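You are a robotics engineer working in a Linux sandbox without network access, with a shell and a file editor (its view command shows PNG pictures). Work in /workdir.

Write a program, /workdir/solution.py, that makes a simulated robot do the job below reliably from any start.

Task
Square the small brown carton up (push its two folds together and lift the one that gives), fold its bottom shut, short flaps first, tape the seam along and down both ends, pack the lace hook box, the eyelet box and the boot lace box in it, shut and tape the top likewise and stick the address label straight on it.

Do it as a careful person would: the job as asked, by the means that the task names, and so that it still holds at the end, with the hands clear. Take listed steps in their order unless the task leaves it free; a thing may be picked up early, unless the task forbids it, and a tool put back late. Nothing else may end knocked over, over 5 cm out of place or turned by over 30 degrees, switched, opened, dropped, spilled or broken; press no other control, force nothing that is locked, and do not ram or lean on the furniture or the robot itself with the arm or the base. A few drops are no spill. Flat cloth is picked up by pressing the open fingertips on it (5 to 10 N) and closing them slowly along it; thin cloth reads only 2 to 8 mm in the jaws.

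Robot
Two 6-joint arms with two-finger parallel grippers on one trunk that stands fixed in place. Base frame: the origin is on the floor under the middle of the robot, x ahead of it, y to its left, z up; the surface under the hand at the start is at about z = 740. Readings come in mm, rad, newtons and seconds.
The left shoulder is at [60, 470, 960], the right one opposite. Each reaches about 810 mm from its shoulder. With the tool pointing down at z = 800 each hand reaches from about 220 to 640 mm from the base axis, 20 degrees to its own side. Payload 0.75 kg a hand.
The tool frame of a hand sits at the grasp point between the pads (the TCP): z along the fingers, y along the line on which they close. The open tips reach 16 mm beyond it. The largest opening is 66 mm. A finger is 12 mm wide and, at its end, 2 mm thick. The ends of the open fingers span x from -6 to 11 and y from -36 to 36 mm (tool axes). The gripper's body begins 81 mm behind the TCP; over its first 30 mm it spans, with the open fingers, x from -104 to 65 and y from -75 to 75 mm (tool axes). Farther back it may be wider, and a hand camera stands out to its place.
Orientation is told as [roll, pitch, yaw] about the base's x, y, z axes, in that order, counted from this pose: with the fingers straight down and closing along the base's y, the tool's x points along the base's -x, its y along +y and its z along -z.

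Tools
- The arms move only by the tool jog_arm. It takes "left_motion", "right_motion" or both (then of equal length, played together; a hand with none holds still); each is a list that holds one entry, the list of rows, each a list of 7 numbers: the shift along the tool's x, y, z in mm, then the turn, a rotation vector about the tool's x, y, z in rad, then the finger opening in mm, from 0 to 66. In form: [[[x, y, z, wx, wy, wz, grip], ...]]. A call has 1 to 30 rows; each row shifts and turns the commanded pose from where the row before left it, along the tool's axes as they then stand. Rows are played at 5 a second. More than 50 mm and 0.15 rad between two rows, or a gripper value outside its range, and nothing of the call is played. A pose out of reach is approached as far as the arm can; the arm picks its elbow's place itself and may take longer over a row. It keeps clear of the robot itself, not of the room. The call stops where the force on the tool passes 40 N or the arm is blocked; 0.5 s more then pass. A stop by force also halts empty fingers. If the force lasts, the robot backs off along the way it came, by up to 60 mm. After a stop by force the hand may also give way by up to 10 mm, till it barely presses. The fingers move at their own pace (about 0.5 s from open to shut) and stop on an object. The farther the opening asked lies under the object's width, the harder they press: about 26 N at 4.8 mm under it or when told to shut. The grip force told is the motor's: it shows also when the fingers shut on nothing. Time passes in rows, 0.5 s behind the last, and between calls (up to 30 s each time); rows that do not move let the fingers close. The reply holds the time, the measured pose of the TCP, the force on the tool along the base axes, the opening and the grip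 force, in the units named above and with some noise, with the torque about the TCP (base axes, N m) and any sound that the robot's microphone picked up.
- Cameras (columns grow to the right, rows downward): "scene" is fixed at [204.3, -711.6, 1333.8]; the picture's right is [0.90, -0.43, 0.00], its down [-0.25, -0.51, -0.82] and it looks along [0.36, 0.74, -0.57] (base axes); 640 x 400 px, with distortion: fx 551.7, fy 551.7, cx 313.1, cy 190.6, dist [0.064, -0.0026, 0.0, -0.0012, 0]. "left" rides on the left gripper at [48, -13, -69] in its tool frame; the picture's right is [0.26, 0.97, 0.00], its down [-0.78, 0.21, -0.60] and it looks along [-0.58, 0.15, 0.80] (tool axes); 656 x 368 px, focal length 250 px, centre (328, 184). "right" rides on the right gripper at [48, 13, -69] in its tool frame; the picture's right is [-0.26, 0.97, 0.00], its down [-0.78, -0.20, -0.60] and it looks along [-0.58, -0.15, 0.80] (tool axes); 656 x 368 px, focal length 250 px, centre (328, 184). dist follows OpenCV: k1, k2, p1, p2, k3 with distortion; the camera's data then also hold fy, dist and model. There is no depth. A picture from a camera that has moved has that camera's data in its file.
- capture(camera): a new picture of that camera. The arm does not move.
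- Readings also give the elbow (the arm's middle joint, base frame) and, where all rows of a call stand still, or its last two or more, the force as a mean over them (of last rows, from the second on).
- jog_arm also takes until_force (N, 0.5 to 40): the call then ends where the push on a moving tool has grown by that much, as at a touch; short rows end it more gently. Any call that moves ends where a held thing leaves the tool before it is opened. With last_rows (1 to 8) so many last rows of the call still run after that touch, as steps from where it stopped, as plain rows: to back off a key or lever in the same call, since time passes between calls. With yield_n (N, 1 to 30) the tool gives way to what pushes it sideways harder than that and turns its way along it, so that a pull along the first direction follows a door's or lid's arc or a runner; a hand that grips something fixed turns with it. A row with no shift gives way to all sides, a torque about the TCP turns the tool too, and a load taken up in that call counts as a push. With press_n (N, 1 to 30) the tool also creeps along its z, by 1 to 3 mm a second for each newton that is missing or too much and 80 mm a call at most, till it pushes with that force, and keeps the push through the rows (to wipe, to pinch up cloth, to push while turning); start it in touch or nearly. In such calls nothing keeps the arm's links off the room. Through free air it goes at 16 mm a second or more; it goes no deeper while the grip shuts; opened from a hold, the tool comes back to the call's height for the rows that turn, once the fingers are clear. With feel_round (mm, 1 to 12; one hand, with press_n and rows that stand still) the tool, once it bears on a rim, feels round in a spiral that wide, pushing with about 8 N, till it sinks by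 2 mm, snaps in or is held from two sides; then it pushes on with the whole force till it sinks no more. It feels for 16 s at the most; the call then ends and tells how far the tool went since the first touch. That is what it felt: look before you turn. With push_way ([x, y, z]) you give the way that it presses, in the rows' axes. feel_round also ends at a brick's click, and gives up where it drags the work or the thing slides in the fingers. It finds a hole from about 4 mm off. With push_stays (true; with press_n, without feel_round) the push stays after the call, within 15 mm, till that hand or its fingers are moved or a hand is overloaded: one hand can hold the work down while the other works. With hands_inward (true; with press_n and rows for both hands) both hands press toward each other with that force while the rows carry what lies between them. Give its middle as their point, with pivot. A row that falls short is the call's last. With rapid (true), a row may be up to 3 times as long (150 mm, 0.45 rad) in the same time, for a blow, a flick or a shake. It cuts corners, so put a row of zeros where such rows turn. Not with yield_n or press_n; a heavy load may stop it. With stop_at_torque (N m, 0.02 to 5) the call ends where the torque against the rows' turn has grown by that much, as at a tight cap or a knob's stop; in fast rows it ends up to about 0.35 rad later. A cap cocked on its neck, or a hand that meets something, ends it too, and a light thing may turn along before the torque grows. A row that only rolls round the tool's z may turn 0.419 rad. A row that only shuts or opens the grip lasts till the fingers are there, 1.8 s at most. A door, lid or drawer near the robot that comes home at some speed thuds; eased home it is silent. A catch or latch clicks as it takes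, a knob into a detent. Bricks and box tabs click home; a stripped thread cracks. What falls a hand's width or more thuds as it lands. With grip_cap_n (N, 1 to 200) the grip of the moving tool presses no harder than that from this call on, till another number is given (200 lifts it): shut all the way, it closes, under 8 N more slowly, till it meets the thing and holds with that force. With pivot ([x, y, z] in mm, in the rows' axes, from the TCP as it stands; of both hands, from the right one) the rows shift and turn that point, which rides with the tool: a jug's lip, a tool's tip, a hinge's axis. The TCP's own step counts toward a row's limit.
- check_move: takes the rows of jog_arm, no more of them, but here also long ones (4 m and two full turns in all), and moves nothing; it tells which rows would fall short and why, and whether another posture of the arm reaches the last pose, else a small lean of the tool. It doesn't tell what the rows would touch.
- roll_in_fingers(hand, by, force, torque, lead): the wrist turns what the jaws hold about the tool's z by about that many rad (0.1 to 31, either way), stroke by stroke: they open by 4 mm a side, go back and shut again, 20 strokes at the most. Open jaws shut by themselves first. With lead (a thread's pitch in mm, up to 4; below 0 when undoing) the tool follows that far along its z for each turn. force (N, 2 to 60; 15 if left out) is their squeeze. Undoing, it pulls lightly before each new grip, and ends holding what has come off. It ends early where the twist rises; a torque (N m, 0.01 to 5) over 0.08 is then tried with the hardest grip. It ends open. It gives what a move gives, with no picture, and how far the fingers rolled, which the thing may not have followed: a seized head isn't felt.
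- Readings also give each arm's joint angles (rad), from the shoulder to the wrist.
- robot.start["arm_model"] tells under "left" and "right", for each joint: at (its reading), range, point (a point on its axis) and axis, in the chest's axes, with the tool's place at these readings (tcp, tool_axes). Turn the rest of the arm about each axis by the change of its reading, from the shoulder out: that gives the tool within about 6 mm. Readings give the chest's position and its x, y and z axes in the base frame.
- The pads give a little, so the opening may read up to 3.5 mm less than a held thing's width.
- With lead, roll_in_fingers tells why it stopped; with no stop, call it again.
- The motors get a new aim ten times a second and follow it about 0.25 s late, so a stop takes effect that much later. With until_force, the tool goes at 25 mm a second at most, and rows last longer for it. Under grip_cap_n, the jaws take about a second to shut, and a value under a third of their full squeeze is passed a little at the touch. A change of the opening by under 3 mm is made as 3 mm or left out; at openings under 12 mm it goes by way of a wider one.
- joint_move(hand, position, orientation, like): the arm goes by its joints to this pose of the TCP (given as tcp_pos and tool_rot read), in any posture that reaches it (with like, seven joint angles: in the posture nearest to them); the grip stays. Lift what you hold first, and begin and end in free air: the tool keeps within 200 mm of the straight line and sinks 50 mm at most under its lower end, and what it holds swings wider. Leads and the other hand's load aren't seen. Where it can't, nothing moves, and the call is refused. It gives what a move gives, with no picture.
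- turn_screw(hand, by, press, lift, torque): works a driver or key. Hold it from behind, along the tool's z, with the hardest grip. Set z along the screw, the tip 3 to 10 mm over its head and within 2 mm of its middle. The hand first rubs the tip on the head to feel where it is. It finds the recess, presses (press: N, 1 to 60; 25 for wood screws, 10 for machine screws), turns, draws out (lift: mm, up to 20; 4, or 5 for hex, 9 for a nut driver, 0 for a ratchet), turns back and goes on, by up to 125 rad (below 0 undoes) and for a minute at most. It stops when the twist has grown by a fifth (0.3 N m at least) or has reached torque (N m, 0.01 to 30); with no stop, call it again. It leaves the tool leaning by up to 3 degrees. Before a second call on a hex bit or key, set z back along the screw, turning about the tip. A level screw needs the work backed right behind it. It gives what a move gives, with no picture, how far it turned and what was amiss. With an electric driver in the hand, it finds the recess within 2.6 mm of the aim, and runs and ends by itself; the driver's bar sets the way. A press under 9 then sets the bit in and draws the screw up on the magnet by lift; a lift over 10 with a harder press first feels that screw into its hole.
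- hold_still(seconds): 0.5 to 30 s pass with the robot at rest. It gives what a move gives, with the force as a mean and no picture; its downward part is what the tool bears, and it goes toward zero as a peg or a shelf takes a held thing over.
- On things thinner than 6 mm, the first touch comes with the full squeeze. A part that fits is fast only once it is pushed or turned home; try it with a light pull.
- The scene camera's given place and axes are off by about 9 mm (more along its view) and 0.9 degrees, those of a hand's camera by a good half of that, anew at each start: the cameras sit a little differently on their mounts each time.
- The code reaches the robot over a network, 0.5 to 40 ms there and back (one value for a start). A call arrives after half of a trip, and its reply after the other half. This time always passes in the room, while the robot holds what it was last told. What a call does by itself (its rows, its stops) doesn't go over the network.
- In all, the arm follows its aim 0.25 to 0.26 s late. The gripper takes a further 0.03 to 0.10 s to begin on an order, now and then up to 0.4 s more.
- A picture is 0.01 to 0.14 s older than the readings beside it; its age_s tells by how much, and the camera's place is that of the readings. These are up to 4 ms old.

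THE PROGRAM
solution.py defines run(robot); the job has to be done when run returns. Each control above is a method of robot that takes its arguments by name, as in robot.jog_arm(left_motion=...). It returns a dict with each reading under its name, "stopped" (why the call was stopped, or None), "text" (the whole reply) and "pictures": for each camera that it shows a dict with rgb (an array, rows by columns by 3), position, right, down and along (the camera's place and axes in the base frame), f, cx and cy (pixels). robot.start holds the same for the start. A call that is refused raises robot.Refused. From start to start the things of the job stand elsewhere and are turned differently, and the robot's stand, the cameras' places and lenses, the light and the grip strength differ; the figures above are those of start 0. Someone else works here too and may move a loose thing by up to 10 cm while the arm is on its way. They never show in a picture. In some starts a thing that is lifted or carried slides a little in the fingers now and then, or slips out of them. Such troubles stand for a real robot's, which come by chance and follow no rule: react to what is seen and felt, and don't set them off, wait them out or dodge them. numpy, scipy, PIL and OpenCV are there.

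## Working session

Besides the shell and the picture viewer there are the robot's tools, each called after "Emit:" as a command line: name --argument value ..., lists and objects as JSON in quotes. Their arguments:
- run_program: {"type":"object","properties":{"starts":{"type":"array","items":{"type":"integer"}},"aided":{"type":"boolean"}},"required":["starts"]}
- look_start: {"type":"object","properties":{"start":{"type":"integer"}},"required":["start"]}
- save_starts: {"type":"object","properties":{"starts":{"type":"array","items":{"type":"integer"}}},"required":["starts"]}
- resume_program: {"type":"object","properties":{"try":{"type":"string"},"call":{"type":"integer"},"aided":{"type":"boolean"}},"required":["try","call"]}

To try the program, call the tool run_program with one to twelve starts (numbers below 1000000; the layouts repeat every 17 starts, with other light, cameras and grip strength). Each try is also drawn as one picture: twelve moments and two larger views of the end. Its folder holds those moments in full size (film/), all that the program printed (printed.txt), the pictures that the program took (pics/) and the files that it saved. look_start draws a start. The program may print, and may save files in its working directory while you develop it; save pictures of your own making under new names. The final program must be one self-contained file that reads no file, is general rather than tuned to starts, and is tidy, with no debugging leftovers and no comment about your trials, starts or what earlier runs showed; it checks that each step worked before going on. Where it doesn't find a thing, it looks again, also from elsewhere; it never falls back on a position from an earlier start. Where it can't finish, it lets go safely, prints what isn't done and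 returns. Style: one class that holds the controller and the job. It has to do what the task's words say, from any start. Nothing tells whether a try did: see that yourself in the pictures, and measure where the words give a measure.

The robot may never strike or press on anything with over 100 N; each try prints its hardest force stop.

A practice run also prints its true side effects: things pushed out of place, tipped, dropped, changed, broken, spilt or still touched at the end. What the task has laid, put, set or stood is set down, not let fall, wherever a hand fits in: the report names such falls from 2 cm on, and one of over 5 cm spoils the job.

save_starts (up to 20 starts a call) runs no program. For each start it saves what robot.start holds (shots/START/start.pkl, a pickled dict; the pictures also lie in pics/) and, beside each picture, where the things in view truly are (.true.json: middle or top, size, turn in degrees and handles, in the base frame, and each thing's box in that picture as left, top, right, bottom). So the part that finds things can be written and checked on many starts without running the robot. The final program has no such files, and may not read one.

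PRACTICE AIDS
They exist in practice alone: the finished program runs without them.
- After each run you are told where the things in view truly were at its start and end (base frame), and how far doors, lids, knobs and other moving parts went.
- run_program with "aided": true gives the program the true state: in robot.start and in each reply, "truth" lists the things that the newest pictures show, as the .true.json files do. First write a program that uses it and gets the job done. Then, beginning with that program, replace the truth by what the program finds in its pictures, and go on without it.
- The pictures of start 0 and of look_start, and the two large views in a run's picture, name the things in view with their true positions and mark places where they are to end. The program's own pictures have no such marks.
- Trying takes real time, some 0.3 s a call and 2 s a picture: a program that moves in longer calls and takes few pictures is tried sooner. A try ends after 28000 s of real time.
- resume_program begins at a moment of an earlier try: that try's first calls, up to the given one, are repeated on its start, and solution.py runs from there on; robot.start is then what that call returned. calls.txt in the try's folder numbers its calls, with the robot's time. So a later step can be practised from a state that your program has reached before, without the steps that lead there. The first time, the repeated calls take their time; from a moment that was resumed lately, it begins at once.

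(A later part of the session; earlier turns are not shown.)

```bash
cd /workdir; sed -n 300,321p src/10_head.py; sed -n 1,58p src/20_motion.py; cat src/30_vision.py
```

```text
    angle = np.clip(at[3], 0, 135)
    middle = np.r_[at[:2], TABLE + CARD] + blend(level(at[2]), Z, angle) * SHORT
    return placed(tube(angle, [0] * 4, [0] * 4), middle, yawed(at[2]) @ UPRIGHT)


def upturned_carton(at):
    """at: x, y, yaw, the angle of the corners, and the angles of the four flaps on top; it stands on the others."""
    return placed(tube(at[3], at[4:8], [0] * 4), np.r_[at[:2], TABLE + FLAP + HIGH], yawed(at[2]))


def upright_carton(at):
    return placed(tube(at[3], at[4:8], [90] * 4), np.r_[at[:2], TABLE + CARD + HIGH - 1], yawed(at[2]))


def resting(parts):
    """The shape of a rigid thing that stands level; at: x, y, yaw, z."""
    return lambda at: placed(parts, np.r_[at[:2], at[3]], yawed(at[2]))


GUN_GRASP = GUN_GRIP, pointing(0, 35 - GUN_DROOP)
GUN_BODY = [brick((-153.5, -27.5, -16), (-26, -10, 14)), drum(GUN_ROLL, 52.5, -24, 24),
            brick((-40, -63, -29), (153, 0, 27))]


class Slipped(RuntimeError):
    """What the fingers held has left them."""


class CartonPacker:
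    """The controller of both arms, the cameras, and the job."""

    def __init__(self, robot):
        self.robot, self.reply, self.heard = robot, robot.start, ''
        self.random = np.random.default_rng(0)
        self.things, self.mat_colour, self.nominal = {}, {}, {}
        self.gun_home, self.caught, self.torn = None, False, False
        self.mount = {camera: np.zeros(6) for camera in ('scene', *SIDE)}
        self.arm = {hand: Record(offset=np.zeros(6), grip=66.0, tip=FINGERTIP, held=None, loads=[],
                                 spheres=np.zeros((0, 4))) for hand in SIDE}
        for hand in SIDE:
            self.resync(hand)

    # ------------------------------------------------------------------------------------------------ readings

    def call(self, control, **arguments):
        self.reply = getattr(self.robot, control)(**arguments)
        self.heard += ' '.join(line for line in self.reply['text'].split('\n') if 'heard' in line)
        return self.reply

    def read_pose(self, hand):
        axes = Rotation.from_euler('xyz', self.reply[hand + '_tool_rot']).as_matrix() @ DOWN
        return np.array(self.reply[hand + '_tcp_pos']), axes

    def read_joints(self, hand, pose=None):
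        """The joint readings, sharpened by the tool's pose, which is told more finely."""
        q = np.delete(self.reply[hand + '_joint angles'], 2)
        (p, axes), (read_p, read_axes) = forward(hand, q), pose or self.read_pose(hand)
        weight = 1 / np.repeat([0.15, 0.0005], 3)
        error = np.r_[read_p - p, rotvec(read_axes @ axes.T)] * weight
        system = np.vstack([jacobian(hand, q) * weight[:, None], np.eye(6) / 0.002])
        return q + np.linalg.lstsq(system, np.r_[error, np.zeros(6)], rcond=None)[0]

    def joints(self, hand):
        return self.read_joints(hand) + self.arm[hand].offset

    def pose(self, hand):
        """Where the tool truly is."""
        return forward(hand, self.joints(hand))

    def aim(self, hand):
        """Where the tool is meant to be."""
        return forward(hand, self.arm[hand].goal)

    def miss(self, hand):
        """The way from where the fingertips are meant to be to where they are."""
        (p, axes), (aim, aim_axes) = self.pose(hand), self.aim(hand)
        return p - aim + (axes - aim_axes) @ self.arm[hand].tip

    def width(self, hand):
        return self.reply[hand + '_width']

    # -------------------------------------------------------------------------------------------------- pictures

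    def snap(self, camera):
        """A new picture, freed of distortion and of the camera's colour cast."""
        picture = self.robot.capture(camera=camera)['pictures'][camera]
        rgb = picture['rgb']
        place = picture['position'], np.c_[picture['right'], picture['down'], picture['along']]
        view = Record(camera=camera, f=picture['f'], centre=np.array([picture['cx'], picture['cy']]), scores={},
                      weight=1.0 if camera in SIDE else 0.35)
        if 'dist' in picture:
            matrix = np.array([[view.f, 0, picture['cx']], [0, picture['fy'], picture['cy']], [0, 0, 1]])
            rgb = cv2.undistort(rgb, matrix, np.array(picture['dist']), None, matrix * [1, view.f / picture['fy'], 1])
        if camera in SIDE:
            p, axes = self.read_pose(camera)
            point, turned = self.nominal.setdefault(camera, (axes.T @ (place[0] - p), axes.T @ place[1]))
            view.q = self.read_joints(camera, tip_at(place[0], place[1] @ turned.T, point))
        self.nominal.setdefault(camera, place)
        smooth = cv2.GaussianBlur(rgb.astype(np.float32), (0, 0), 0.8) + 4
        view.chroma, view.bright = np.log(smooth[..., [0, 2]] / smooth[..., [1]]), smooth.max(2)
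        mat = (view.chroma[..., 0] < -0.1) & (view.chroma[..., 1] < 0.05) & (view.bright > 60) & (view.bright < 250)
        known = self.mat_colour.setdefault(camera, [])
        view.white = 1.2 * np.median(view.bright[mat]) if mat.mean() > 0.03 else 190
        if mat.mean() > 0.03:
            known.append(np.median(view.chroma[mat], 0))
        view.chroma -= np.median(known, 0) if known else (-0.25, -0.2)
        return view

    def lens(self, view):
        """Where the camera truly was, and its axes."""
        mount, (p, axes) = self.mount[view.camera], self.nominal[view.camera]
        p, axes = p + mount[:3], turn(mount[3:]) @ axes
        if view.camera == 'scene':
            return p, axes
        tcp, tool = forward(view.camera, view.q + self.arm[view.camera].offset)
        return tcp + tool @ p, tool @ axes

    @staticmethod
    def project(view, lens, points):
        local = (points - lens[0]) @ lens[1]
        return view.centre + view.f * local[..., :2] / np.maximum(local[..., 2:], 1)

    @staticmethod
    def evidence(view, colours):
        """For each pixel: 1 where it has one of the colours, -1 where it has not, 0 where the dark robot may be."""
        if colours not in view.scores:
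            away = {name: np.min([np.hypot(view.chroma[..., 0] - a, view.chroma[..., 1] - b) for a, b in shades], 0)
                    for name, shades in COLOURS.items()}
            light, score = view.bright / view.white, -1

            def nearness(names):
                own, rest = ([away[name] for name in away if (name in names) == wanted] for wanted in (True, False))
                return np.clip((np.min(rest, 0) - np.min(own, 0)) / 0.25, -1, 1)

            grey = nearness({'white'})
            if set(colours) - {'white'}:
                score = nearness(set(colours) - {'white'}) * np.clip((view.bright - 32) / 22, 0, 1)
                score *= np.where(grey > 0, np.clip(10 * light - 4.5, 0, 1), 1)
            if 'white' in colours:
                score = np.maximum(score, np.minimum(grey, np.clip((light - 0.92) / 0.2, -(len(colours) == 1), 1)))
            view.scores[colours] = score.astype(np.float32)
        return view.scores[colours]

    def outlines(self, view, lens, parts):
        """The outline of each part in the picture, and each of its corners as a mix of the part's points."""
        found = []
        for part in parts:
            depth, mix = (part - lens[0]) @ lens[1][:, 2] - 12, np.eye(len(part))
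            if depth.min() < 0:
                i, j = np.nonzero((depth[:, None] >= 0) & (depth < 0))
                t = (depth[i] / (depth[i] - depth[j]))[:, None]
                mix = np.vstack([mix[depth >= 0], mix[i] * (1 - t) + mix[j] * t])
            pixels = self.project(view, lens, mix @ part).astype(np.float32)
            hull = cv2.convexHull(pixels, returnPoints=False)[:, 0] if len(mix) else []
            found.append((pixels[hull], mix[hull]))
        return found

    @staticmethod
    def silhouette(view, outlines):
        mask = np.zeros(view.bright.shape, np.uint8)
        for pixels, _ in outlines:
            if len(pixels):
                cv2.fillConvexPoly(mask, np.round(pixels * 8).astype(np.int32), 1, shift=3)
        return mask

    def share(self, views, colours, parts):
        """Of the pixels in which the parts should show, the share that has the colours."""
        scores = np.concatenate([self.evidence(view, colours)[self.silhouette(
            view, self.outlines(view, self.lens(view), parts)) > 0] for view in views])
        return (scores > 0.3).sum() / max(20, (np.abs(scores) > 0.3).sum())

    def edges(self, view, colours, parts, reach):
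        """Pair points on the silhouette's rim with the picture's edges within this many pixels of them."""
        lens, points = self.lens(view), np.vstack(parts)
        outlines, first, mixes, normals = self.outlines(view, lens, parts), 0, [np.zeros((0, len(points)))], [[0, 0]]
        for part, (pixels, mix) in zip(parts, outlines):
            for i in range(len(pixels)):
                side = pixels[i] - pixels[i - 1]
                count = int(min(np.hypot(*side) / 5 + 0.6, 70))
                t = (np.arange(count)[:, None] + 0.5) / max(count, 1)
                mixes.append(np.zeros((count, len(points))))
                mixes[-1][:, first:first + len(part)] = mix[i - 1] * (1 - t) + mix[i] * t
                normals += [np.array([side[1], -side[0]]) / (np.hypot(*side) + 1e-9)] * count
            first += len(part)
        mix, normal = np.vstack(mixes), np.reshape(normals[1:], (-1, 2))
        pixel = self.project(view, lens, mix @ points)
        rim = map_coordinates(self.silhouette(view, outlines), (pixel + 1.8 * normal).T[::-1], order=0, cval=1) == 0
        mix, normal, pixel = mix[rim], normal[rim], pixel[rim]
        offsets = np.arange(-reach - 3, reach + 3.1, 0.5)
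        line = pixel[:, None] + normal[:, None] * offsets[:, None]
        profile = map_coordinates(self.evidence(view, colours), line.T[::-1], order=1).T
        window = np.lib.stride_tricks.sliding_window_view(profile, 13, axis=1)
        inner, outer = window[..., :5].mean(2), window[..., 8:].mean(2)
        fall = np.minimum(inner, -outer)
        best = (fall - 0.25 * np.abs(offsets[6:-6]) / reach - 0.3 * np.abs(window[..., 6])).argmax(1)
        each = np.arange(len(best))
        good = fall[each, best] > 0.4
        crossing = offsets[6 + best] + 0.25 * np.clip(window[each, best, 2:11].sum(1), -4, 4)
        middle = window[:, window.shape[1] // 2]
        in_sight = good | (np.minimum(np.abs(middle[:, 1]), np.abs(middle[:, 11])) > 0.5)
        return Record(view=view, mix=mix[good], normal=normal[good], in_sight=in_sight.sum(),
                      level=((pixel * normal).sum(1) + crossing)[good])

    def slips(self, edges, parts):
        """By how many pixels the rim of the parts lies off each edge."""
        pixels = self.project(edges.view, self.lens(edges.view), edges.mix @ np.vstack(parts))
        return (pixels * edges.normal).sum(1) - edges.level

    def align(self, views, colours, shape, guess, spread, reaches):
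        """Fit a shape's parameters to the edges; gives them, and the share of the rim in sight that lies on one."""
        free, at = np.flatnonzero(spread), np.array(guess, float)
        scale = np.array(spread, float)[free]

        def residuals(values):
            at[free] = values
            parts = shape(at)
            slips = [self.slips(edges, parts) * edges.view.weight / max(1, reach / 5) for edges in paired]
            soft = np.concatenate(slips)
            return np.r_[np.sign(soft) * np.sqrt(np.log1p(soft ** 2)), 2 * (values - np.take(guess, free)) / scale]

        for reach in reaches:
            paired = [self.edges(view, colours, shape(at), reach) for view in views]
            at[free] = least_squares(residuals, at[free].copy(), x_scale=scale, diff_step=None, max_nfev=12).x
        close = sum((np.abs(self.slips(edges, shape(at))) < 2).sum() * edges.view.weight for edges in paired)
        return at, close / max(25, sum(edges.in_sight * edges.view.weight for edges in paired))

    def climb(self, views, colours, shape, guess, spread):
        """Shift a shape's parameters step by step till it covers as much of its colours as it can."""
        lenses = [self.lens(view) for view in views]

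        def cover(at):
            parts = shape(at)
            return sum(view.weight * float(np.vdot(self.evidence(view, colours), self.silhouette(
                view, self.outlines(view, lens, parts)))) for view, lens in zip(views, lenses))

        at, best = np.array(guess, float), cover(guess)
        for size in (1, 0.5, 0.25, 0.12, 0.06):
            for _ in range(8):
                before = best
                for i, sign in product(np.flatnonzero(spread), (1, -1)):
                    trial = at + np.eye(len(at))[i] * sign * size * spread[i]
                    value = cover(trial)
                    if value > best + 15 * size:
                        at, best = trial, value
                if best == before:
                    break
        return at

    def plan_view(self, views, colours, z):
        """The evidence as it falls on a level plane over the table, in cells of 5 mm; also the cells' places."""
        cells = np.stack(np.meshgrid(np.arange(160, 720, 5.0), np.arange(-800, 520, 5.0), [z], indexing='ij'), 3)[:, :, 0]
        seen = np.array([map_coordinates(self.evidence(view, colours), self.project(
            view, self.lens(view), cells).T[::-1], order=1).T for view in views])
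        return seen.sum(0) / np.maximum(np.abs(seen).sum(0), 1), cells

    def scan(self, views, thing):
        """Search the table for the place and yaw at which a thing that shows all the marking colours fits best."""
        z = min(np.vstack(thing.shape(thing.at))[:, 2].max() - 3, TABLE + 80)
        seen, cells = self.plan_view(views, thing.colours, z)
        marked = [np.maximum(self.plan_view(views, (mark,), z)[0], 0) for mark in thing.marks]
        best = -np.inf, thing.at
        for yaw in thing.yaws:
            inside = np.zeros((121, 121), np.uint8)
            for part in thing.shape(np.r_[0, 0, yaw, thing.at[3:]]):
                cv2.fillConvexPoly(inside, cv2.convexHull(np.round(part[:, 1::-1] / 5 + 60).astype(np.int32)), 1)
            near = cv2.dilate(inside, np.ones((7, 7), np.uint8))
            match = cv2.filter2D(seen, -1, 1.5 * inside - 0.5 * near, borderType=cv2.BORDER_CONSTANT)
            for mark in marked:
                match *= np.minimum(1, cv2.filter2D(mark, -1, near / (0.15 * inside.sum())))
            if match.max() > best[0]:
                best = match.max(), np.r_[cells.reshape(-1, 3)[match.argmax(), :2], yaw, thing.at[3:]]
        return best[1]

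    def measure(self, views, thing, guess):
        """Fit a thing to the views, starting from a guess; gives the fit and its support."""
        rough = np.maximum(self.climb(views, thing.colours, thing.shape, guess, thing.spread), thing.least)
        at, support = self.align(views, thing.colours, thing.shape, rough, thing.spread, (7, 4, 3))
        return np.maximum(at, thing.least), support

    def vantage(self, hand, target, azimuth, dip, distance, roll=0):
        """The pose from which the hand's camera sees the target in this direction, clear of the fingers."""
        axes = pointing(azimuth, dip, roll) @ spin(1, np.radians(14))
        return tip_at(target - distance * pointing(azimuth, dip)[:, 2], axes, np.array([48, 13 * SIDE[hand], -69]))

    def peek(self, hand, target, azimuth, dip, distance):
        """A picture of the target from as near to this direction and distance as the arm gets."""
        changes = product((0, 15, -15, 35, -35, 60, -60, 90, -90), (0, 12, -12, 25, -25), (0, 40, -40, 90, 160),
                          (0, 30, -30, 70, -70))
        ranked = sorted(changes, key=lambda change: np.abs(change) @ [1, 1.2, 0.35, 0.5])
        self.prepare(hand, ((None, [self.vantage(hand, target, azimuth + a, dip + b, distance + c, roll)])
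                            for a, b, c, roll in ranked), enough=20)
        return self.snap(hand)
```

```bash
cd /workdir; cat src/60_shut.py
```

```text
    # ---------------------------------------------------------------------------------------------------- flaps

    def by_carton(self, along, across, up=0):
        """A point by the standing carton: from the middle of its upper creases toward its far end, left and up."""
        carton = self.things['carton']
        x, y, yaw, corner = carton.at[:4]
        return np.r_[x, y, carton.rim + up] + along * level(yaw) + across * level(yaw + corner)

    def on_flap(self, flap, angle, radius, axes, aside=0, gap=0):
        """The pose with the fingertips on the outside of a flap (right, far, left, near) that is folded this far."""
        inward = level(self.things['carton'].at[2] + 90 + 90 * flap)
        crease = self.by_carton(*((0, -SHORT), (LONG, 0), (0, SHORT), (-LONG, 0))[flap], -CARD * (flap % 2))
        face = blend(-inward, Z, angle)
        gap += CARD + 5 * abs(axes[:, 0] @ face)
        return tip_at(crease + aside * np.cross(inward, Z) + radius * blend(Z, inward, angle) + gap * face, axes)

    def pushing(self, flap, angle, dips, roll, aside=0, gap=0):
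        """The pose of a hand that folds a flap from behind; it dips more steeply as the flap goes down."""
        axes = pointing(self.things['carton'].at[2] + 90 + 90 * flap, np.interp(angle, (0, 90), dips), roll)
        return self.on_flap(flap, angle, np.interp(angle, (0, 90), (52, 47)), axes, aside, gap)

    def face_flaps(self, pushers, opening):
        """Bring each hand behind its flap; gives for each its pose as a function of the flap's angle."""
        poses = {}
        for hand, (flap, dips, rolls, aside) in pushers.items():
            first = min(self.things['carton'].at[4 + flap], 0)

            def way(roll):
                behind = self.pushing(flap, first, dips, roll, aside, 30)
                return [shifted(behind, 40 * Z), behind] + [self.pushing(flap, a, dips, roll, aside) for a in (0, 50, 100)]

            roll = self.prepare(hand, ((roll, way(roll)) for roll in rolls), ['carton'], opening)
            poses[hand] = partial(self.pushing, flap, dips=dips, roll=roll, aside=aside)
        self.move(**{hand: poses[hand](min(self.things['carton'].at[4 + pushers[hand][0]], 0), gap=12) for hand in poses})
        self.settle(*poses)
        return poses

    def fold_both(self, poses, left, right):
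        """Fold two flaps at once, each from one angle to another."""
        count = int(max(np.ptp(left), np.ptp(right)) / 5) + 2
        self.play(left=[poses['left'](a) for a in np.linspace(*left, count)],
                  right=[poses['right'](a) for a in np.linspace(*right, count)])

    def start_short_flaps(self):
        """Fold both short flaps in at once, since one hand alone would only push the empty carton away."""
        poses = self.face_flaps(SHORT_PUSHERS, 40)
        self.fold_both(poses, (0, 95), (0, 95))
        self.wait(3)
        self.fold_both(poses, (95, 35), (95, 35))
        self.things['carton'].at[[5, 7]] = 50
        for hand in SIDE:
            self.withdraw(hand, 70)
            self.park(hand)
        self.inspect('carton', 'right', 'left')
        if min(self.things['carton'].at[[5, 7]]) < 20:
            raise RuntimeError('a short flap still stands')

    def crease_short_flap(self, flap):
        """Fold a short flap in and squeeze it toward its wall, so far that it springs back only to level."""
        carton = self.things['carton']

        def pose(side, opening, inside, up):
            point = self.by_carton((2 - flap) * (LONG - inside + opening / 2), 20 * side, up - CARD)
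            return tip_at(point, pointing(carton.at[2] + 90 * side, 83))

        ways = ((side, [pose(side, *station) for station in [(12, -34, 85), *CREASING]]) for side in (1, -1))
        side = self.prepare('right', ways, ['carton'], 12)
        self.move(right=pose(side, *CREASING[0]))
        self.settle('right')
        for station in CREASING[1:]:
            self.arm['right'].grip = float(station[0])
            self.move(5, right=pose(side, *station))
        self.fingers('right', 19)
        squeeze = self.wait(15)['right_grasp_force']
        self.fingers('right', 66)
        self.nudge('right', 40 * Z, 6)
        self.nudge('right', 90 * Z)
        if squeeze < 0.7:
            raise RuntimeError('the fingers missed the short flap')
        carton.at[4 + flap] = 90

    def crease_short_flaps(self):
        for flap, hands in ((1, ['right']), (3, SIDE)):
            self.crease_short_flap(flap)
            self.inspect('carton', *hands)

    def holding(self, along, across, up, heading, force=0):
        """The pose of the open left fingertips on the shut long flaps."""
        axes = pointing(self.things['carton'].at[2] - 90 + heading, 35)
        return (*tip_at(self.by_carton(along, across, up), axes, FINGERTIP + 5 * X), -force * Z)

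    def shut_long_flaps(self):
        """Fold the long flaps down, and leave the left hand on them with a fingertip on each."""
        carton = self.things['carton']
        poses = self.face_flaps(LONG_PUSHERS, 50)
        self.fold_both(poses, (0, 35), (0, 35))
        if max(np.linalg.norm(self.miss(hand)) for hand in SIDE) > 19:
            self.fold_both(poses, (35, -10), (35, -10))
            self.caught = True
            raise RuntimeError('a long flap catches on a short one')
        for left, right in (((35, 20), (35, 70)), ((20, 15), (70, 100)), ((15, 98), (100, 100))):
            self.fold_both(poses, left, right)
        self.move(8, left=self.holding(-55, 14, 0, -30))
        self.move(5, left=self.holding(-58, -2, 0, -35))
        self.move(5, 4, left=self.holding(-58, -2, 0, -35, 20))
        carton.at[4:8] = 90
        self.withdraw('right', 100)
        views = [self.peek('right', self.by_carton(0, 0, -40), carton.at[2] + 45, 45, 330), self.snap('scene')]
        if not self.recognise('carton', views, carton.at) or self.flaps_open():
            raise RuntimeError('the long flaps are not held shut')

    # --------------------------------------------------------------------------------------------------- taping

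    def place_of(self, name):
        at = self.things[name].at
        return np.r_[at[:2], at[3]], yawed(at[2])

    def take_up(self, hand, name, grip, weight=0):
        """Note that the hand now holds a thing; grip is the tool's pose in the thing's axes."""
        arm = self.arm[hand]
        arm.held, arm.grasp = (name, self.things.pop(name)), grip
        thing = arm.held[1]
        points = (dots((thing.bulk or thing.shape)(np.zeros(4))) - grip[0]) @ grip[1]
        points = points[np.linalg.norm(points, axis=1) > 30]
        arm.spheres = np.c_[points, np.full(len(points), 3)][::len(points) // 150 + 1]
        arm.loads = [((GUN_ROLL - grip[0]) @ grip[1], weight * Z)]

    def put_down(self, hand):
        """Note that the hand holds its thing no longer; gives the thing."""
        arm = self.arm[hand]
        (name, thing), arm.held = arm.held, None
        arm.spheres, arm.loads, arm.tip = np.zeros((0, 4)), [], FINGERTIP
        self.things[name] = thing
        return thing

    def gun_way(self, back):
        """How the right hand comes down on the lying gun and goes on till its body pushes the handle's end."""
        place, offsets = self.place_of('tape gun'), ([-back, 0, 75], [-8, 0, 12], [-4, 0, 0], [18, 0, 0], [10, 0, 90])
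        return [absolute(place, (GUN_GRIP + off, pointing(0, 35))) for off in offsets]

    def fetch_gun(self):
        """Take the gun so that the handle's end comes to bear under the gripper's body when it is lifted."""
        arm = self.arm['right']
        _, near, astride, pushed, above = self.reach_for('right', 'tape gun', self.gun_way, [(24,), (14,), (6,)], 54)
        self.move(right=near)
        self.settle('right')
        self.move(5, right=astride)
        self.move(5, right=pushed)
        ahead = self.place_of('tape gun')[1][:, 0]
        self.nudge('right', (self.miss('right') @ ahead - 7.5) * ahead, 3)
        self.settle('right', within=1)
        if not 16 < self.fingers('right', 0) < 28:
            raise RuntimeError("the fingers missed the gun's handle")
        if self.gun_home is None:
            self.gun_home = self.things['tape gun'].at
        self.take_up('right', 'tape gun', GUN_GRASP, GUN_WEIGHT)
        arm.tip = (GUN_ROLLER - GUN_GRIP) @ arm.grasp[1]
        self.move(12, right=above)

    def rolling(self, along, up, pitch, load=0, press=0):
        """The pose that has the gun's roller at this place on the seam's line, with the gun's nose down by pitch.

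        Load 1 is a firm push toward the far end, press a force downward; the hand turns against the twist that
        they give the gun in the fingers.
        """
        yaw, lever = self.things['carton'].at[2], spin(1, np.radians(pitch)) @ UPRIGHT @ (GUN_ROLLER - GUN_GRIP)
        twist = GUN_TWIST * (load + press / GUN_PUSH * lever[0] / lever[2])
        axes = yawed(yaw) @ spin(1, np.radians(pitch - twist)) @ UPRIGHT @ GUN_GRASP[1]
        return self.by_carton(along, 0, CARD + up) - yawed(yaw) @ lever, axes, GUN_PUSH * load * level(yaw) - press * Z

    def far_way(self, pitch, up):
        """The gun's way from behind the carton up its far wall and onto the top."""
        stations = (WALL + 28, 10, 64), (WALL + 12, up, pitch), (WALL, -9, pitch - 6, -1), (WALL + 3, 20, 64)
        return [self.rolling(*station)[:2] for station in stations]

    def near_way(self, pitch):
        """The gun's way along the top, down the near wall and away."""
        stations = ((80, 12, 62), (-88, 12, pitch + 3), (-WALL - 8, 16, pitch), (-WALL - 8, -20, pitch),
                    (-WALL, -52, pitch, 1), (-WALL - 12, -45, 48), (-WALL - 12, 45, 48))
        return [self.rolling(*station)[:2] for station in stations]

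    def roll(self, *stations, step=6):
        for station in stations:
            self.move(step, 3, right=self.rolling(*station))

    def roll_on_wall(self, end, up, pitch, least):
        """Roll to this height on the far (1) or near (-1) wall, pressing ever harder till tape is heard to pay out."""
        rips = self.heard.count('rip')
        for load in np.arange(least, 1.7, 0.15):
            self.roll((end * WALL, up, pitch, -end * load), step=5)
            if self.heard.count('rip') > rips:
                return load
        raise RuntimeError('the tape did not stick')

    def touch_wall(self, end, up, pitch):
        """Stick the tape to a wall; gives a load under which it goes on sticking."""
        load = max(self.roll_on_wall(end, up, pitch, 0.45) + 0.15, 0.9)
        self.roll((end * WALL, up, pitch, -end * load))
        return load

    def start_tape(self):
        """Roll the tape up the far wall and onto the top."""
        carton = self.things['carton']
        ways = ((far, self.far_way(*far) + self.near_way(near)) for far in FAR_STARTS for near in NEAR_PITCHES)
        pitch, up = self.prepare('right', ways, ['carton', 'left'], enough=8)
        self.move(12, right=self.rolling(WALL + 12, up, pitch))
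        self.settle('right')
        self.heard = ''
        self.roll_on_wall(1, -9, pitch - 6, self.touch_wall(1, up, pitch))
        along = level(carton.at[2])
        carton.at[:2] += along[:2] * np.clip(self.miss('right') @ along, -15, 0)
        self.roll((WALL + 4, -9, pitch - 6), (WALL + 4, 20, 64), (79, 20, 62), (79, 12, 62, 0, 11), step=8)
        if self.miss('right')[2] < -13:
            raise RuntimeError('the roller did not get onto the top')

    def round_near_edge(self, pitch):
        """Take the roller over the top's near edge; it stays high if the carton has been drawn along."""
        carton = self.things['carton']
        for _ in range(3):
            self.roll((-WALL - 8, 14, pitch), (-WALL - 8, -6, pitch))
            if self.miss('right')[2] < 9:
                return self.roll((-WALL - 6, -20, pitch))
            self.roll((-WALL - 8, 12, pitch))
            carton.at[:2] -= 12 * level(carton.at[2])[:2]
        raise RuntimeError('the roller did not get past the edge')

    def finish_tape(self):
        """With the left hand moved aside, roll the tape along the seam and down the near wall, and cut it there."""
        for station in ((-64, 0, 14, -35), (-68, 68, 19, -35), (-40, 70, 25, 0), (0, 55, 20, 0)):
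            self.move(12, left=self.holding(*station))
        self.move(6, left=self.holding(0, 55, 0, 0, 13))
        ways = ((pitch, self.near_way(pitch)) for pitch in NEAR_PITCHES)
        pitch = self.choose('right', ways, ['carton', 'left'], enough=6).choice
        self.roll((-20, 12, 52, 0, 11), (-88, 12, pitch + 3, 0, 10), step=8)
        self.roll((-92, 16, pitch + 1))
        self.move(6, 3, left=self.holding(0, 55, 0, 0, 20))
        self.round_near_edge(pitch)
        load = self.touch_wall(-1, -22, pitch)
        self.torn = 'snap' in self.heard
        load = self.roll_on_wall(-1, -52, pitch, load)
        for tipped in (50, 58, 66):
            if self.heard.rfind('rip') > self.heard.rfind('snap'):
                self.roll((-WALL, -52, tipped, load), step=5)
        self.roll((-WALL - 12, -45, 48), (-WALL - 12, 45, 48), step=12)
        self.move(6, left=self.holding(0, 55, 12, 0))
        self.withdraw('left')

    def return_gun(self):
        """Lay the gun down where it was first taken from."""
        at = self.gun_home
        rest = absolute((np.r_[at[:2], at[3]], yawed(at[2])), GUN_GRASP)
        self.travel('right', self.choose('right', [(None, [shifted(rest, 90 * Z), rest])], ['table']).start)
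        self.set_down('right', rest, 24)
        self.put_down('right').at, self.gun_home = at, None
        self.fingers('right', 54)
        self.move(10, right=shifted(rest, yawed(at[2]) @ [-8, 0, 12]))
        self.move(right=shifted(rest, yawed(at[2]) @ [-10, 0, 85]))

    def taped(self):
        """Whether the flaps are shut and tape shows along the seam and down the ends, wherever a camera faces them."""
        views = self.inspect('carton', 'right', 'left', dip=35)
        yaw = self.things['carton'].at[2]
        stations = [(along, CARD, Z) for along in range(-90, 91, 45)]
        stations += [(end * (LONG + CARD), -down, end * level(yaw)) for end in (1, -1) for down in (10, 28)]
        for along, up, normal in stations:
            points, contrasts = np.array([self.by_carton(along, across, up) for across in (-8, 8, -52, -44, 44, 52)]), []
            for view in views:
                lens = self.lens(view)
                pixels = self.project(view, lens, points).T[::-1]
                if unit(lens[0] - points[0]) @ normal > 0.4 and map_coordinates(view.bright, pixels, order=1).min() > 35:
                    amber = map_coordinates(cv2.blur(view.chroma[..., 0] - view.chroma[..., 1], (3, 3)), pixels, order=1)
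                    contrasts.append(amber[:2].min() - np.median(amber[2:]))
            if max(contrasts, default=1) < 0.15:
                return False
        return not self.flaps_open()

    def flaps_open(self):
        return min(self.things['carton'].at[[4, 6]]) < 75

    def shut_and_tape(self):
        """Shut the flaps on top and tape them, as far as that is still to do."""
        if self.flaps_open() or self.torn or not self.taped():
            self.inspect('tape gun', 'right', dip=70, distance=330)
            self.hold_shut()
            self.fetch_gun()
            self.start_tape()
            self.finish_tape()
            self.return_gun()
            self.park('left')
            if self.torn or not self.taped():
                raise RuntimeError('the tape does not run along the seam and down both ends in one piece')
        elif self.gun_home is not None:
            self.inspect('tape gun', 'right', dip=70, distance=330)
            self.fetch_gun()
            self.return_gun()

    def hold_shut(self):
        """Shut what flaps are open, and hold them down with the left hand."""
        if not self.flaps_open():
            self.prepare('left', [(None, [self.holding(-58, -2, up, -35) for up in (60, 0)])], ['carton'], 50)
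            self.move(8, left=self.holding(-58, -2, 5, -35))
            return self.move(5, 4, left=self.holding(-58, -2, 0, -35, 20))
        if self.caught:
            self.crease_short_flaps()
            self.caught = False
        self.shut_long_flaps()

    # ---------------------------------------------------------------------------------------------- turning over

    def clamping(self, hand, spot, roll, part, lift, gap=0, force=0):
        """The pose of a hand on its long wall, when this part of the carton's half turn to the spot is done."""
        at = self.things['carton'].at
        yaw = at[2] + (spot[2] - at[2]) * part - 12 * np.sin(np.pi * part)
        inward = level(yaw + 90 * SIDE[hand])
        turned = turn(180 * part * level(yaw - 90))
        low = (brick((-LONG - CARD, 0, -FLAP - 36), (LONG + CARD, 0, 68.5)) @ (turned @ yawed(yaw)).T)[:, 2].min()
        middle = np.r_[at[:2] + (spot[:2] - at[:2]) * part, TABLE - low + lift]
        if hand == 'left':
            axes = pointing(yaw - 90, 10, roll)
        else:
            up = turn(roll * inward) @ turned[:, 2]
            axes = frame(blend(inward, -up, 10 - 20 * part), up)
        return (*tip_at(middle - inward * (SHORT + CARD + gap + 5 * abs(axes[:, 0] @ inward)), axes), force * inward)

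    def turning_ways(self, spot, part=1):
        """For each hand, its opening and the ways in which it could do this part of the half turn."""
        def way(hand, roll):
            pose = partial(self.clamping, hand, spot, roll)
            turning = [pose(t, 22) for t in np.linspace(0, part, int(8 * part) + 1)]
            return [shifted(pose(0, 0, 25), 60 * Z), pose(0, 0, 25), *turning] + [pose(1, 0, 20)] * (part == 1)

        return [(hand, opening, [(roll, way(hand, roll)) for roll in rolls])
                for hand, opening, rolls in (('right', 56, CLAMP_ROLLS), ('left', 0, [0]))]

    def turn_over(self):
        """Clamp the carton between both hands and turn it end over end; the shut left fingers are its pivot."""
        spot = self.free_spot((*self.things['carton'].at[:2], TURNED_YAW), upright_carton, self.turning_ways)
        pose = {hand: partial(self.clamping, hand, spot, self.prepare(hand, ways, ['carton'], opening))
                for hand, opening, ways in self.turning_ways(spot)}

        def both(*where):
            return {hand: pose[hand](*where) for hand in SIDE}

        self.move(**both(0, 0, 25))
        self.settle(*SIDE)
        self.move(8, **both(0, 0, 1))
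        self.move(8, 4, **both(0, 0, 0, 18))
        self.move(5, **both(0, 22, 0, 18))
        self.play(**{hand: [pose[hand](t, 22, 0, 18) for t in np.linspace(0, 1, 46)] for hand in SIDE})
        self.move(4, **both(1, -1, 0, 18))
        self.move(4, 3, **both(1, -1))
        self.move(10, **both(1, 0, 20))
        self.stands(upright_carton, spot, TABLE + CARD + 2 * HIGH - 1)
        for hand in SIDE:
            self.nudge(hand, 130 * Z)
        self.inspect('carton', 'right', 'left')
```

```bash
cd /workdir; cat src/40_survey.py src/70_pack.py src/80_job.py src/90_run.py
```

```text
    # ---------------------------------------------------------------------------------------------------- survey

    def calibration_poses(self, hand, count):
        """Joint angles, as different from each other as can be, at which the hand's camera sees the flat carton."""
        carton, obstacles, usable = self.things['carton'].at, self.obstacles(), []
        for _ in range(2500):
            target = np.r_[carton[:2], TABLE] + yawed(carton[2]) @ self.random.uniform([-70, -80, 0], [210, 80, 0])
            pose = self.vantage(hand, target, *self.random.uniform([-180, 35, 200, -180], [180, 90, 430, 180]))
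            q = inverse(hand, [pose], self.random.choice([1, -1]))
            if np.isfinite(q).all() and abs(q[0, 4]) > 0.3 and self.room(hand, q, obstacles)[0] > 25:
                usable.append(q[0])
        usable, chosen = np.array(usable), [self.arm[hand].goal]
        for _ in range(count):
            nearest = np.linalg.norm((usable[:, None] - chosen) * [2, 2, 2, 1, 1.5, 1], axis=2).min(1)
            chosen.append(usable[nearest.argmax()])
        for i in range(1, count):
            chosen[i:] = sorted(chosen[i:], key=lambda q: len(joint_line(chosen[i - 1], q)))
        return chosen[1:]

    def calibrate(self, views):
        """Find the joints' offsets and the cameras' mounts from views of the flat carton; gives the fit's support."""
        carton = self.things['carton']

        def shape(values):
            self.mount = dict(zip(self.mount, values[3:21].reshape(3, 6).copy()))
            for hand, offset in zip(SIDE, np.radians(values[21:]).reshape(2, 6)):
                arm = self.arm[hand]
                arm.goal, arm.offset = arm.goal + offset - arm.offset, offset
            return carton.shape(np.r_[values[:3], carton.at[3]])

        spread = [40, 40, 8] + [15, 15, 15, 1.5, 1.5, 1.5] + [12, 12, 12, 1, 1, 1] * 2 + [2, 1, 1, 5, 5, 5] * 2
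        values, support = self.align(views, carton.colours, shape, np.r_[carton.at[:3], np.zeros(30)], spread,
                                     (45, 30, 20, 12, 7, 4, 3))
        shape(values)
        carton.at[:3] = values[:3]
        return support

    def overview(self, hand, spread=0):
        """Pictures of a hand's half of the table, taken from a little elsewhere if a spread is given."""
        side, views = SIDE[hand], []
        for x, y in product((320, 490), [170 if hand == 'left' else -500]):
            target = np.r_[[x, y] + self.random.normal(0, spread, 2), TABLE + 30]
            views.append(self.peek(hand, target, side * self.random.normal(12, spread), 70, 370))
        return views

    def add(self, name, shape, at, marks=(), more=(), spread=(12, 12, 8, 0), yaws=range(-90, 90, 10), bulk=None):
        """Enter a thing: its shape, the parameters of that and their spread, its colours, and what it fills."""
        self.things[name] = Record(shape=shape, at=np.array(at, float), spread=spread, marks=marks, colours=marks + more,
                                   yaws=yaws, bulk=bulk, least=-np.inf)
        return self.things[name]

    def recognise(self, name, views, guess):
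        """Fit a thing to the views from this guess on, and take the fit if they bear it out."""
        thing = self.things[name]
        at, support = self.measure(views, thing, guess)
        share = self.share(views, thing.colours, thing.shape(at))
        if share > 0.6 and support > (max(0.1, 1.1 - share) if name in GOODS else 0.45):
            thing.at = at
        return thing.at is at

    def find(self, name, views, hand):
        """Search the table for a thing; if these views do not show it well, look again from elsewhere."""
        for attempt in range(4):
            if self.recognise(name, views, self.scan(views, self.things[name])):
                return
            views = self.overview(hand, 40) + (self.overview(other(hand), 40) if attempt else [])
        raise RuntimeError(f'the {name} was not found')

    def refresh(self, name, views, hand):
        """Measure a thing anew, or search for it if it has gone; gives how far it is from where it was thought."""
        thing = self.things[name]
        before = thing.at
        if not self.recognise(name, views, before):
            self.find(name, views, hand)
        return np.linalg.norm(thing.at[:2] - before[:2]) + 1.5 * abs(wrap(thing.at[2] - before[2], 180))

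    def inspect(self, name, *hands, dip=50, distance=380):
        """Measure a thing with these hands' cameras and the scene camera; gives the views."""
        middle, views = np.vstack(self.things[name].shape(self.things[name].at)).mean(0), []
        for hand in hands:
            views.append(self.peek(hand, middle, bearing(middle - shoulder(hand)), dip, distance))
            self.park(hand)
        views.append(self.snap('scene'))
        self.refresh(name, views, hands[0])
        return views

    def reach_for(self, hand, name, way, choices, opening, ignore=()):
        """Go to the start of the best way to a thing, and again as long as it is then seen elsewhere; gives the way."""
        for _ in range(4):
            choice = self.prepare(hand, ((choice, way(*choice)) for choice in choices), (name, *ignore), opening)
            goal = self.arm[hand].goal
            if self.refresh(name, [self.snap(hand)], hand) < 15 and self.arm[hand].goal is goal:
                return way(*choice)
        raise RuntimeError(f'the {name} does not stay in its place')

    def survey(self):
        """Calibrate on the flat carton, then find everything else."""
        self.add('unknown', resting([block((520, 1400, 85))]), (450, -100, 0, TABLE))
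        for camera in self.mount:
            self.snap(camera)
        for hand in SIDE:
            self.park(hand)
        carton = self.add('carton', lying_carton, (400, 0, 0, 2), ('card',), ('amber',), yaws=range(-175, 0, 5))
        for _ in range(3):
            views = [self.snap('scene')]
            self.find('carton', views, 'right')
            for hand in SIDE:
                for q in self.calibration_poses(hand, 11):
                    with suppress(RuntimeError):
                        self.travel(hand, q)
                        views.append(self.snap(hand))
                self.park(hand)
            views.append(self.snap('scene'))
            before, after = (self.measure([view], carton, carton.at)[0] for view in (views[0], views[-1]))
            if np.abs(before - after).max() < 4 and self.calibrate(views[:-1]) > 0.7:
                break
        else:
            raise RuntimeError('the cameras could not be calibrated')
        left, right = self.overview('left') + views[-1:], self.overview('right') + views[-1:]
        for name, (colour, size) in GOODS.items():
            self.add(name, resting([block(size)]), (400, 0, 0, TABLE + BOARD[2]), (colour, 'white'))
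            self.find(name, left, 'left')
        board = self.add('board', resting([block(BOARD)]), (400, 0, 0, TABLE), ('card',))
        board.at = self.measure(left, board, np.r_[self.things['eyelet box'].at[:3], TABLE])[0]
        self.add('label', resting([block(LABEL)]), (400, 0, 0, TABLE + FEEDER[2]), ('white',),
                 bulk=resting([block(LABEL), block(FEEDER, 25) - Z * FEEDER[2]]))
        self.find('label', left, 'left')
        self.add('tape gun', resting(GUN_BODY[:2]), (400, 0, 0, TABLE + 29), ('red', 'amber'), ('cloth',),
                 yaws=range(-60, 61, 10), bulk=resting(GUN_BODY))
        self.find('tape gun', right, 'right')
        del self.things['unknown']

    # -------------------------------------------------------------------------------------------------- packing

    def grasp_of(self, name, heading, dip, beyond, depth):
        """The tool's pose in a box's own axes, for a grasp across its width and this far beyond its middle."""
        return level(heading) * beyond + Z * (GOODS[name][1][2] - depth), pointing(heading, dip)

    def picking_way(self, name, *grasp):
        pose = absolute(self.place_of(name), self.grasp_of(name, *grasp))
        return [shifted(pose, 15 * Z - 80 * pose[1][:, 2]), shifted(pose, 25 * Z), pose]

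    def pick(self, hand, name, grasps):
        """Lift one of the goods with the best of these grasps."""
        _, over, grasp = self.reach_for(hand, name, partial(self.picking_way, name), grasps, 66)
        self.move(**{hand: over})
        self.settle(hand)
        self.move(8, **{hand: grasp})
        self.settle(hand)
        if not -6 < self.fingers(hand, 0) - GOODS[name][1][1] < 3:
            raise RuntimeError(f'the fingers missed the {name}')
        self.take_up(hand, name, relative(self.place_of(name), grasp))
        self.nudge(hand, 70 * Z, 15)

    def packing_grasps(self, name):
        return [(heading, *STOWAGE[name].grasp, -4) for heading in (0, 180)]

    def fitting(self, hand, name, grasps, enough):
        """Those of the grasps for which the hand has this much room."""
        return [grasp for grasp in grasps if self.choose(
            hand, [(None, self.picking_way(name, *grasp))], (name, *SIDE), 66, enough).room >= enough]

    def passing_place(self, name):
        """A free place on the board or the table that both hands reach, and the left hand's grasps that fit it."""
        middle, axes = self.place_of('board')
        spots = [(*(middle + axes[:, 1] * off)[:2], bearing(axes[:, 0]), TABLE + BOARD[2]) for off in (-85, 85, 0)]
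        spots += sorted(product(range(260, 560, 20), range(-100, 120, 20), (0, -30, 30, -60, 60), [TABLE]),
                        key=lambda spot: abs(spot[1] + 20) + abs(spot[2]) / 2 + abs(spot[0] - 300) / 8)
        for enough in (9, 4, 0):
            grasps = self.fitting('left', name, PASSING_GRASPS, enough)
            for at in np.array(spots, float) if grasps else []:
                with self.supposing(name, at):
                    below = ['board'] if at[3] > TABLE else []
                    if (self.leeway(self.things[name].shape(at), name, *below) > 2 * enough
                            and self.fitting('right', name, self.packing_grasps(name), enough + 4)
                            and self.fitting('left', name, grasps, enough)):
                        return at, self.fitting('left', name, grasps, enough)
        raise RuntimeError(f'there is no place to pass the {name} on')

    def lay_down(self, hand, at):
        """Set the box in the hand down at this place and let go of it."""
        rest = absolute((np.r_[at[:2], at[3]], yawed(at[2])), self.arm[hand].grasp)
        self.prepare(hand, [(None, [shifted(rest, 70 * Z), shifted(rest, 20 * Z)])])
        self.set_down(hand, rest)
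        self.put_down(hand).at = at
        self.fingers(hand, 66)
        self.nudge(hand, 90 * Z)

    def pass_on(self, name):
        """With the left hand, put one of the goods down where the right hand can take it."""
        at, grasps = self.passing_place(name)
        self.pick('left', name, grasps)
        self.lay_down('left', at)
        self.park('left')

    def pack(self, name):
        """Set one of the goods in the carton; it leans outward on the way, so that the hand clears the flaps."""
        carton, stow, (_, width, height) = self.things['carton'], STOWAGE[name], GOODS[name][1]
        self.inspect('carton', 'right', dip=65)
        if not self.fitting('right', name, self.packing_grasps(name), 6):
            self.pass_on(name)
        self.pick('right', name, self.packing_grasps(name))
        grasp = self.arm['right'].grasp
        ahead = bearing(grasp[1][:, 2])

        def pose(side, share, z, lean=0):
            axes = turn(lean * level(carton.at[2] + 90)) @ yawed(carton.at[2] + 90 * side - ahead)
            middle = np.r_[self.by_carton(stow.along * share, stow.across * side * (share + 1) / 2)[:2], z + height / 2]
            return absolute((middle - axes[:, 2] * height / 2, axes), grasp)

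        def way(side):
            floor = carton.rim - stow.depth
            return [pose(side, 0.3, carton.rim + FLAP + 25), pose(side, 0.3, carton.rim + 25),
                    pose(side, 1, max(floor + 14, carton.rim - 35), stow.lean), pose(side, 1, floor + 3, stow.lean)]

        over, mouth, inside, rest = way(self.prepare('right', ((side, way(side)) for side in (1, -1)), ['carton', 'table']))
        self.settle('right')
        self.move(15, right=mouth)
        self.move(10, right=inside)
        self.settle('right')
        self.move(5, right=rest)
        thing = self.put_down('right')
        thing.at = np.r_[self.by_carton(stow.along, stow.across)[:2], carton.at[2] + 90, carton.rim - stow.depth]
        self.fingers('right', width + 10)
        for station in (inside, mouth, over):
            self.move(12, right=station)
        if not self.recognise(name, [self.peek('right', self.by_carton(0, 0, -60), carton.at[2], 85, 300)], thing.at):
            raise RuntimeError(f'the {name} is not in the carton')
        del self.things[name]

    # ------------------------------------------------------------------------------------------------ labelling

    @staticmethod
    def label_grasp(heading, dip, roll):
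        """The tool's pose in the label's axes: aslant on the end that overhangs the feeder, jaws above each other."""
        return tip_at(np.array([11 - LABEL[0] / 2, -22 * np.sign(heading), 0]), pointing(heading, dip, roll))

    def label_way(self, *grasp):
        place, pose = self.place_of('label'), self.label_grasp(*grasp)
        back = -40 * level(grasp[0])
        return [absolute(place, shifted(pose, off)) for off in (back + 60 * Z, back, 0, [-15, 0, 15], [-50, 0, 60])]

    def on_top(self, end, pose, along=0, up=0):
        """A pose that is told in the axes of a label in the middle of the carton's top, pointing to this end."""
        axes = yawed(self.things['carton'].at[2] + end)
        return absolute((self.by_carton(0, 0, CARD + up) + axes @ [along, -6, 0], axes), pose)

    def dabbing(self, end, along, across, up, heading, dip):
        return self.on_top(end, tip_at(np.array([along, across, up]), pointing(heading, dip), FINGERTIP + 5 * X))

    def stick_label(self):
        """Draw the label off its feeder, lay it on the top, and have the other hand press it before letting go."""
        plans = []
        for hand, end in (('left', 180), ('right', 0)):
            for grasp in LABEL_GRASPS:
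                laying = [self.on_top(end, self.label_grasp(*grasp), *at) for at in ((16, 110), (0, 9))]
                room = min(self.choose(hand, [(None, self.label_way(*grasp))], ('label', *SIDE), 30).room,
                           self.choose(hand, [(None, laying)], ('carton', *SIDE), 10).room)
                plans.append((min(room, 12), -len(plans), hand, end, grasp))
        _, _, hand, end, grasp = max(plans)
        helper, held = other(hand), self.label_grasp(*grasp)
        _, before, at, loose, clear = self.reach_for(hand, 'label', self.label_way, [grasp], 30)
        self.move(**{hand: before})
        self.settle(hand)
        self.move(8, **{hand: at})
        self.settle(hand)
        self.fingers(hand, 0)
        self.move(5, **{hand: loose})
        self.move(8, **{hand: clear})
        self.nudge(hand, 90 * Z, 15)
        hanging = (dots([brick((-50, -38, -80), (57, 38, 0))]) - held[0]) @ held[1]
        self.arm[hand].spheres = np.c_[hanging, np.full(len(hanging), 3)]
        self.prepare(hand, [(None, [self.on_top(end, held, 16, 115)])])
        self.arm[hand].spheres = np.zeros((0, 4))
        self.settle(hand)
        for along, up in ((16, 75), (16, 60), (8, 40), (2, 20), (0, 9)):
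            self.move(5, **{hand: self.on_top(end, held, along, up)})
        stance = self.face_label(helper, end, [(12, 16)])
        self.dab(helper, end, 12, 16, stance)
        self.fingers(hand, 10)
        self.nudge(hand, -42 * unit(self.aim(hand)[1][:, 2] * [1, 1, 0]), 3)
        self.nudge(helper, 15 * Z, 5)
        for side in SIDE:
            self.withdraw(side)
            self.park(side)
        spots = list(product((20, 0, -20), (-16, 6, 28)))
        stance = self.face_label('right', end, spots)
        for along, across in spots:
            self.move(8, right=self.dabbing(end, along, across, 14, *stance))
            self.dab('right', end, along, across, stance)
        self.nudge('right', 15 * Z, 5)
        self.withdraw('right')
        self.check_label()

    def check_label(self):
        """See that the label lies straight on the carton's top."""
        carton = self.things['carton']
        carton.colours = 'card', 'amber', 'white'
        views = self.inspect('carton', 'right', dip=70, distance=300)
        middle = self.by_carton(0, 0, CARD)
        if not self.recognise('label', views, (*middle[:2], carton.at[2], middle[2])):
            raise RuntimeError('the label is not on the carton')
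        if abs(wrap(self.things['label'].at[2] - carton.at[2], 180)) > 10:
            print('The label sticks askew.')

    def face_label(self, hand, end, spots):
        """Bring the open fingers over the label; gives the heading and dip in which they reach these spots on it."""
        stances = product((end + 90, end + 70) if hand == 'right' else (-90, -110, -125), (60, 50, 40, 35))
        ways = ((stance, [self.dabbing(end, *spots[0], 60, *stance)] + [self.dabbing(end, *at, 0, *stance) for at in spots])
                for stance in stances)
        return self.prepare(hand, ways, ['carton'], 56)

    def dab(self, hand, end, along, across, stance):
        self.move(8, **{hand: self.dabbing(end, along, across, 3, *stance)})
        self.move(4, 3, **{hand: (*self.dabbing(end, along, across, 0, *stance), -14 * Z)})

    # -------------------------------------------------------------------------------------------------- the job

    def steps(self):
        return [('finding the things', self.survey),
                ('making room', self.push_board),
                ('squaring the carton up', self.square_up),
                ('standing the carton on its top flaps', self.stand_up),
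                ('folding the short bottom flaps', self.start_short_flaps),
                ('creasing the short bottom flaps', self.crease_short_flaps),
                ('placing the carton for taping', partial(self.shift_carton, BOTTOM_SPOT)),
                ('shutting and taping the bottom', self.shut_and_tape),
                ('turning the carton over', self.turn_over),
                ('placing the carton for packing', partial(self.shift_carton, TOP_SPOT)),
                *((f'packing the {name}', partial(self.pack, name)) for name in GOODS),
                ('folding the short top flaps', self.crease_short_flaps),
                ('shutting and taping the top', self.shut_and_tape),
                ('sticking the label on', self.stick_label)]

    def let_go(self, hand):
        """Put back what the hand holds, or else open it where it is, and take it out of the way."""
        arm = self.arm[hand]
        if arm.held and self.width(hand) < 12:
            self.put_down(hand)
        if not arm.held and self.width(hand) > 1:
            self.fingers(hand, min(66, self.width(hand) + 12))
        with suppress(RuntimeError):
            self.withdraw(hand)
        if arm.held:
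            name, thing = arm.held
            self.return_gun() if name == 'tape gun' else self.lay_down(hand, thing.at)
        self.park(hand)

    def recover(self):
        """After a step has failed: free both hands, and see how the carton now stands."""
        for hand in ('right', 'left') * 2:
            with suppress(RuntimeError, self.robot.Refused):
                self.let_go(hand)
        if 'carton' in self.things:
            with suppress(RuntimeError, self.robot.Refused):
                self.inspect('carton', 'right', 'left')

    def attempt(self, title, step):
        for _ in range(4):
            try:
                step()
                return True
            except (RuntimeError, self.robot.Refused) as trouble:
                print(f'Trouble in {title}: {trouble}.')
                self.recover()
        return False

    def work(self):
        steps = self.steps()
        while steps and self.attempt(*steps[0]):
            steps.pop(0)
        print('Not done: ' + '; '.join(title for title, _ in steps) + '.' if steps else 'The carton is packed and labelled.')


def run(robot):
    CartonPacker(robot).work()
```

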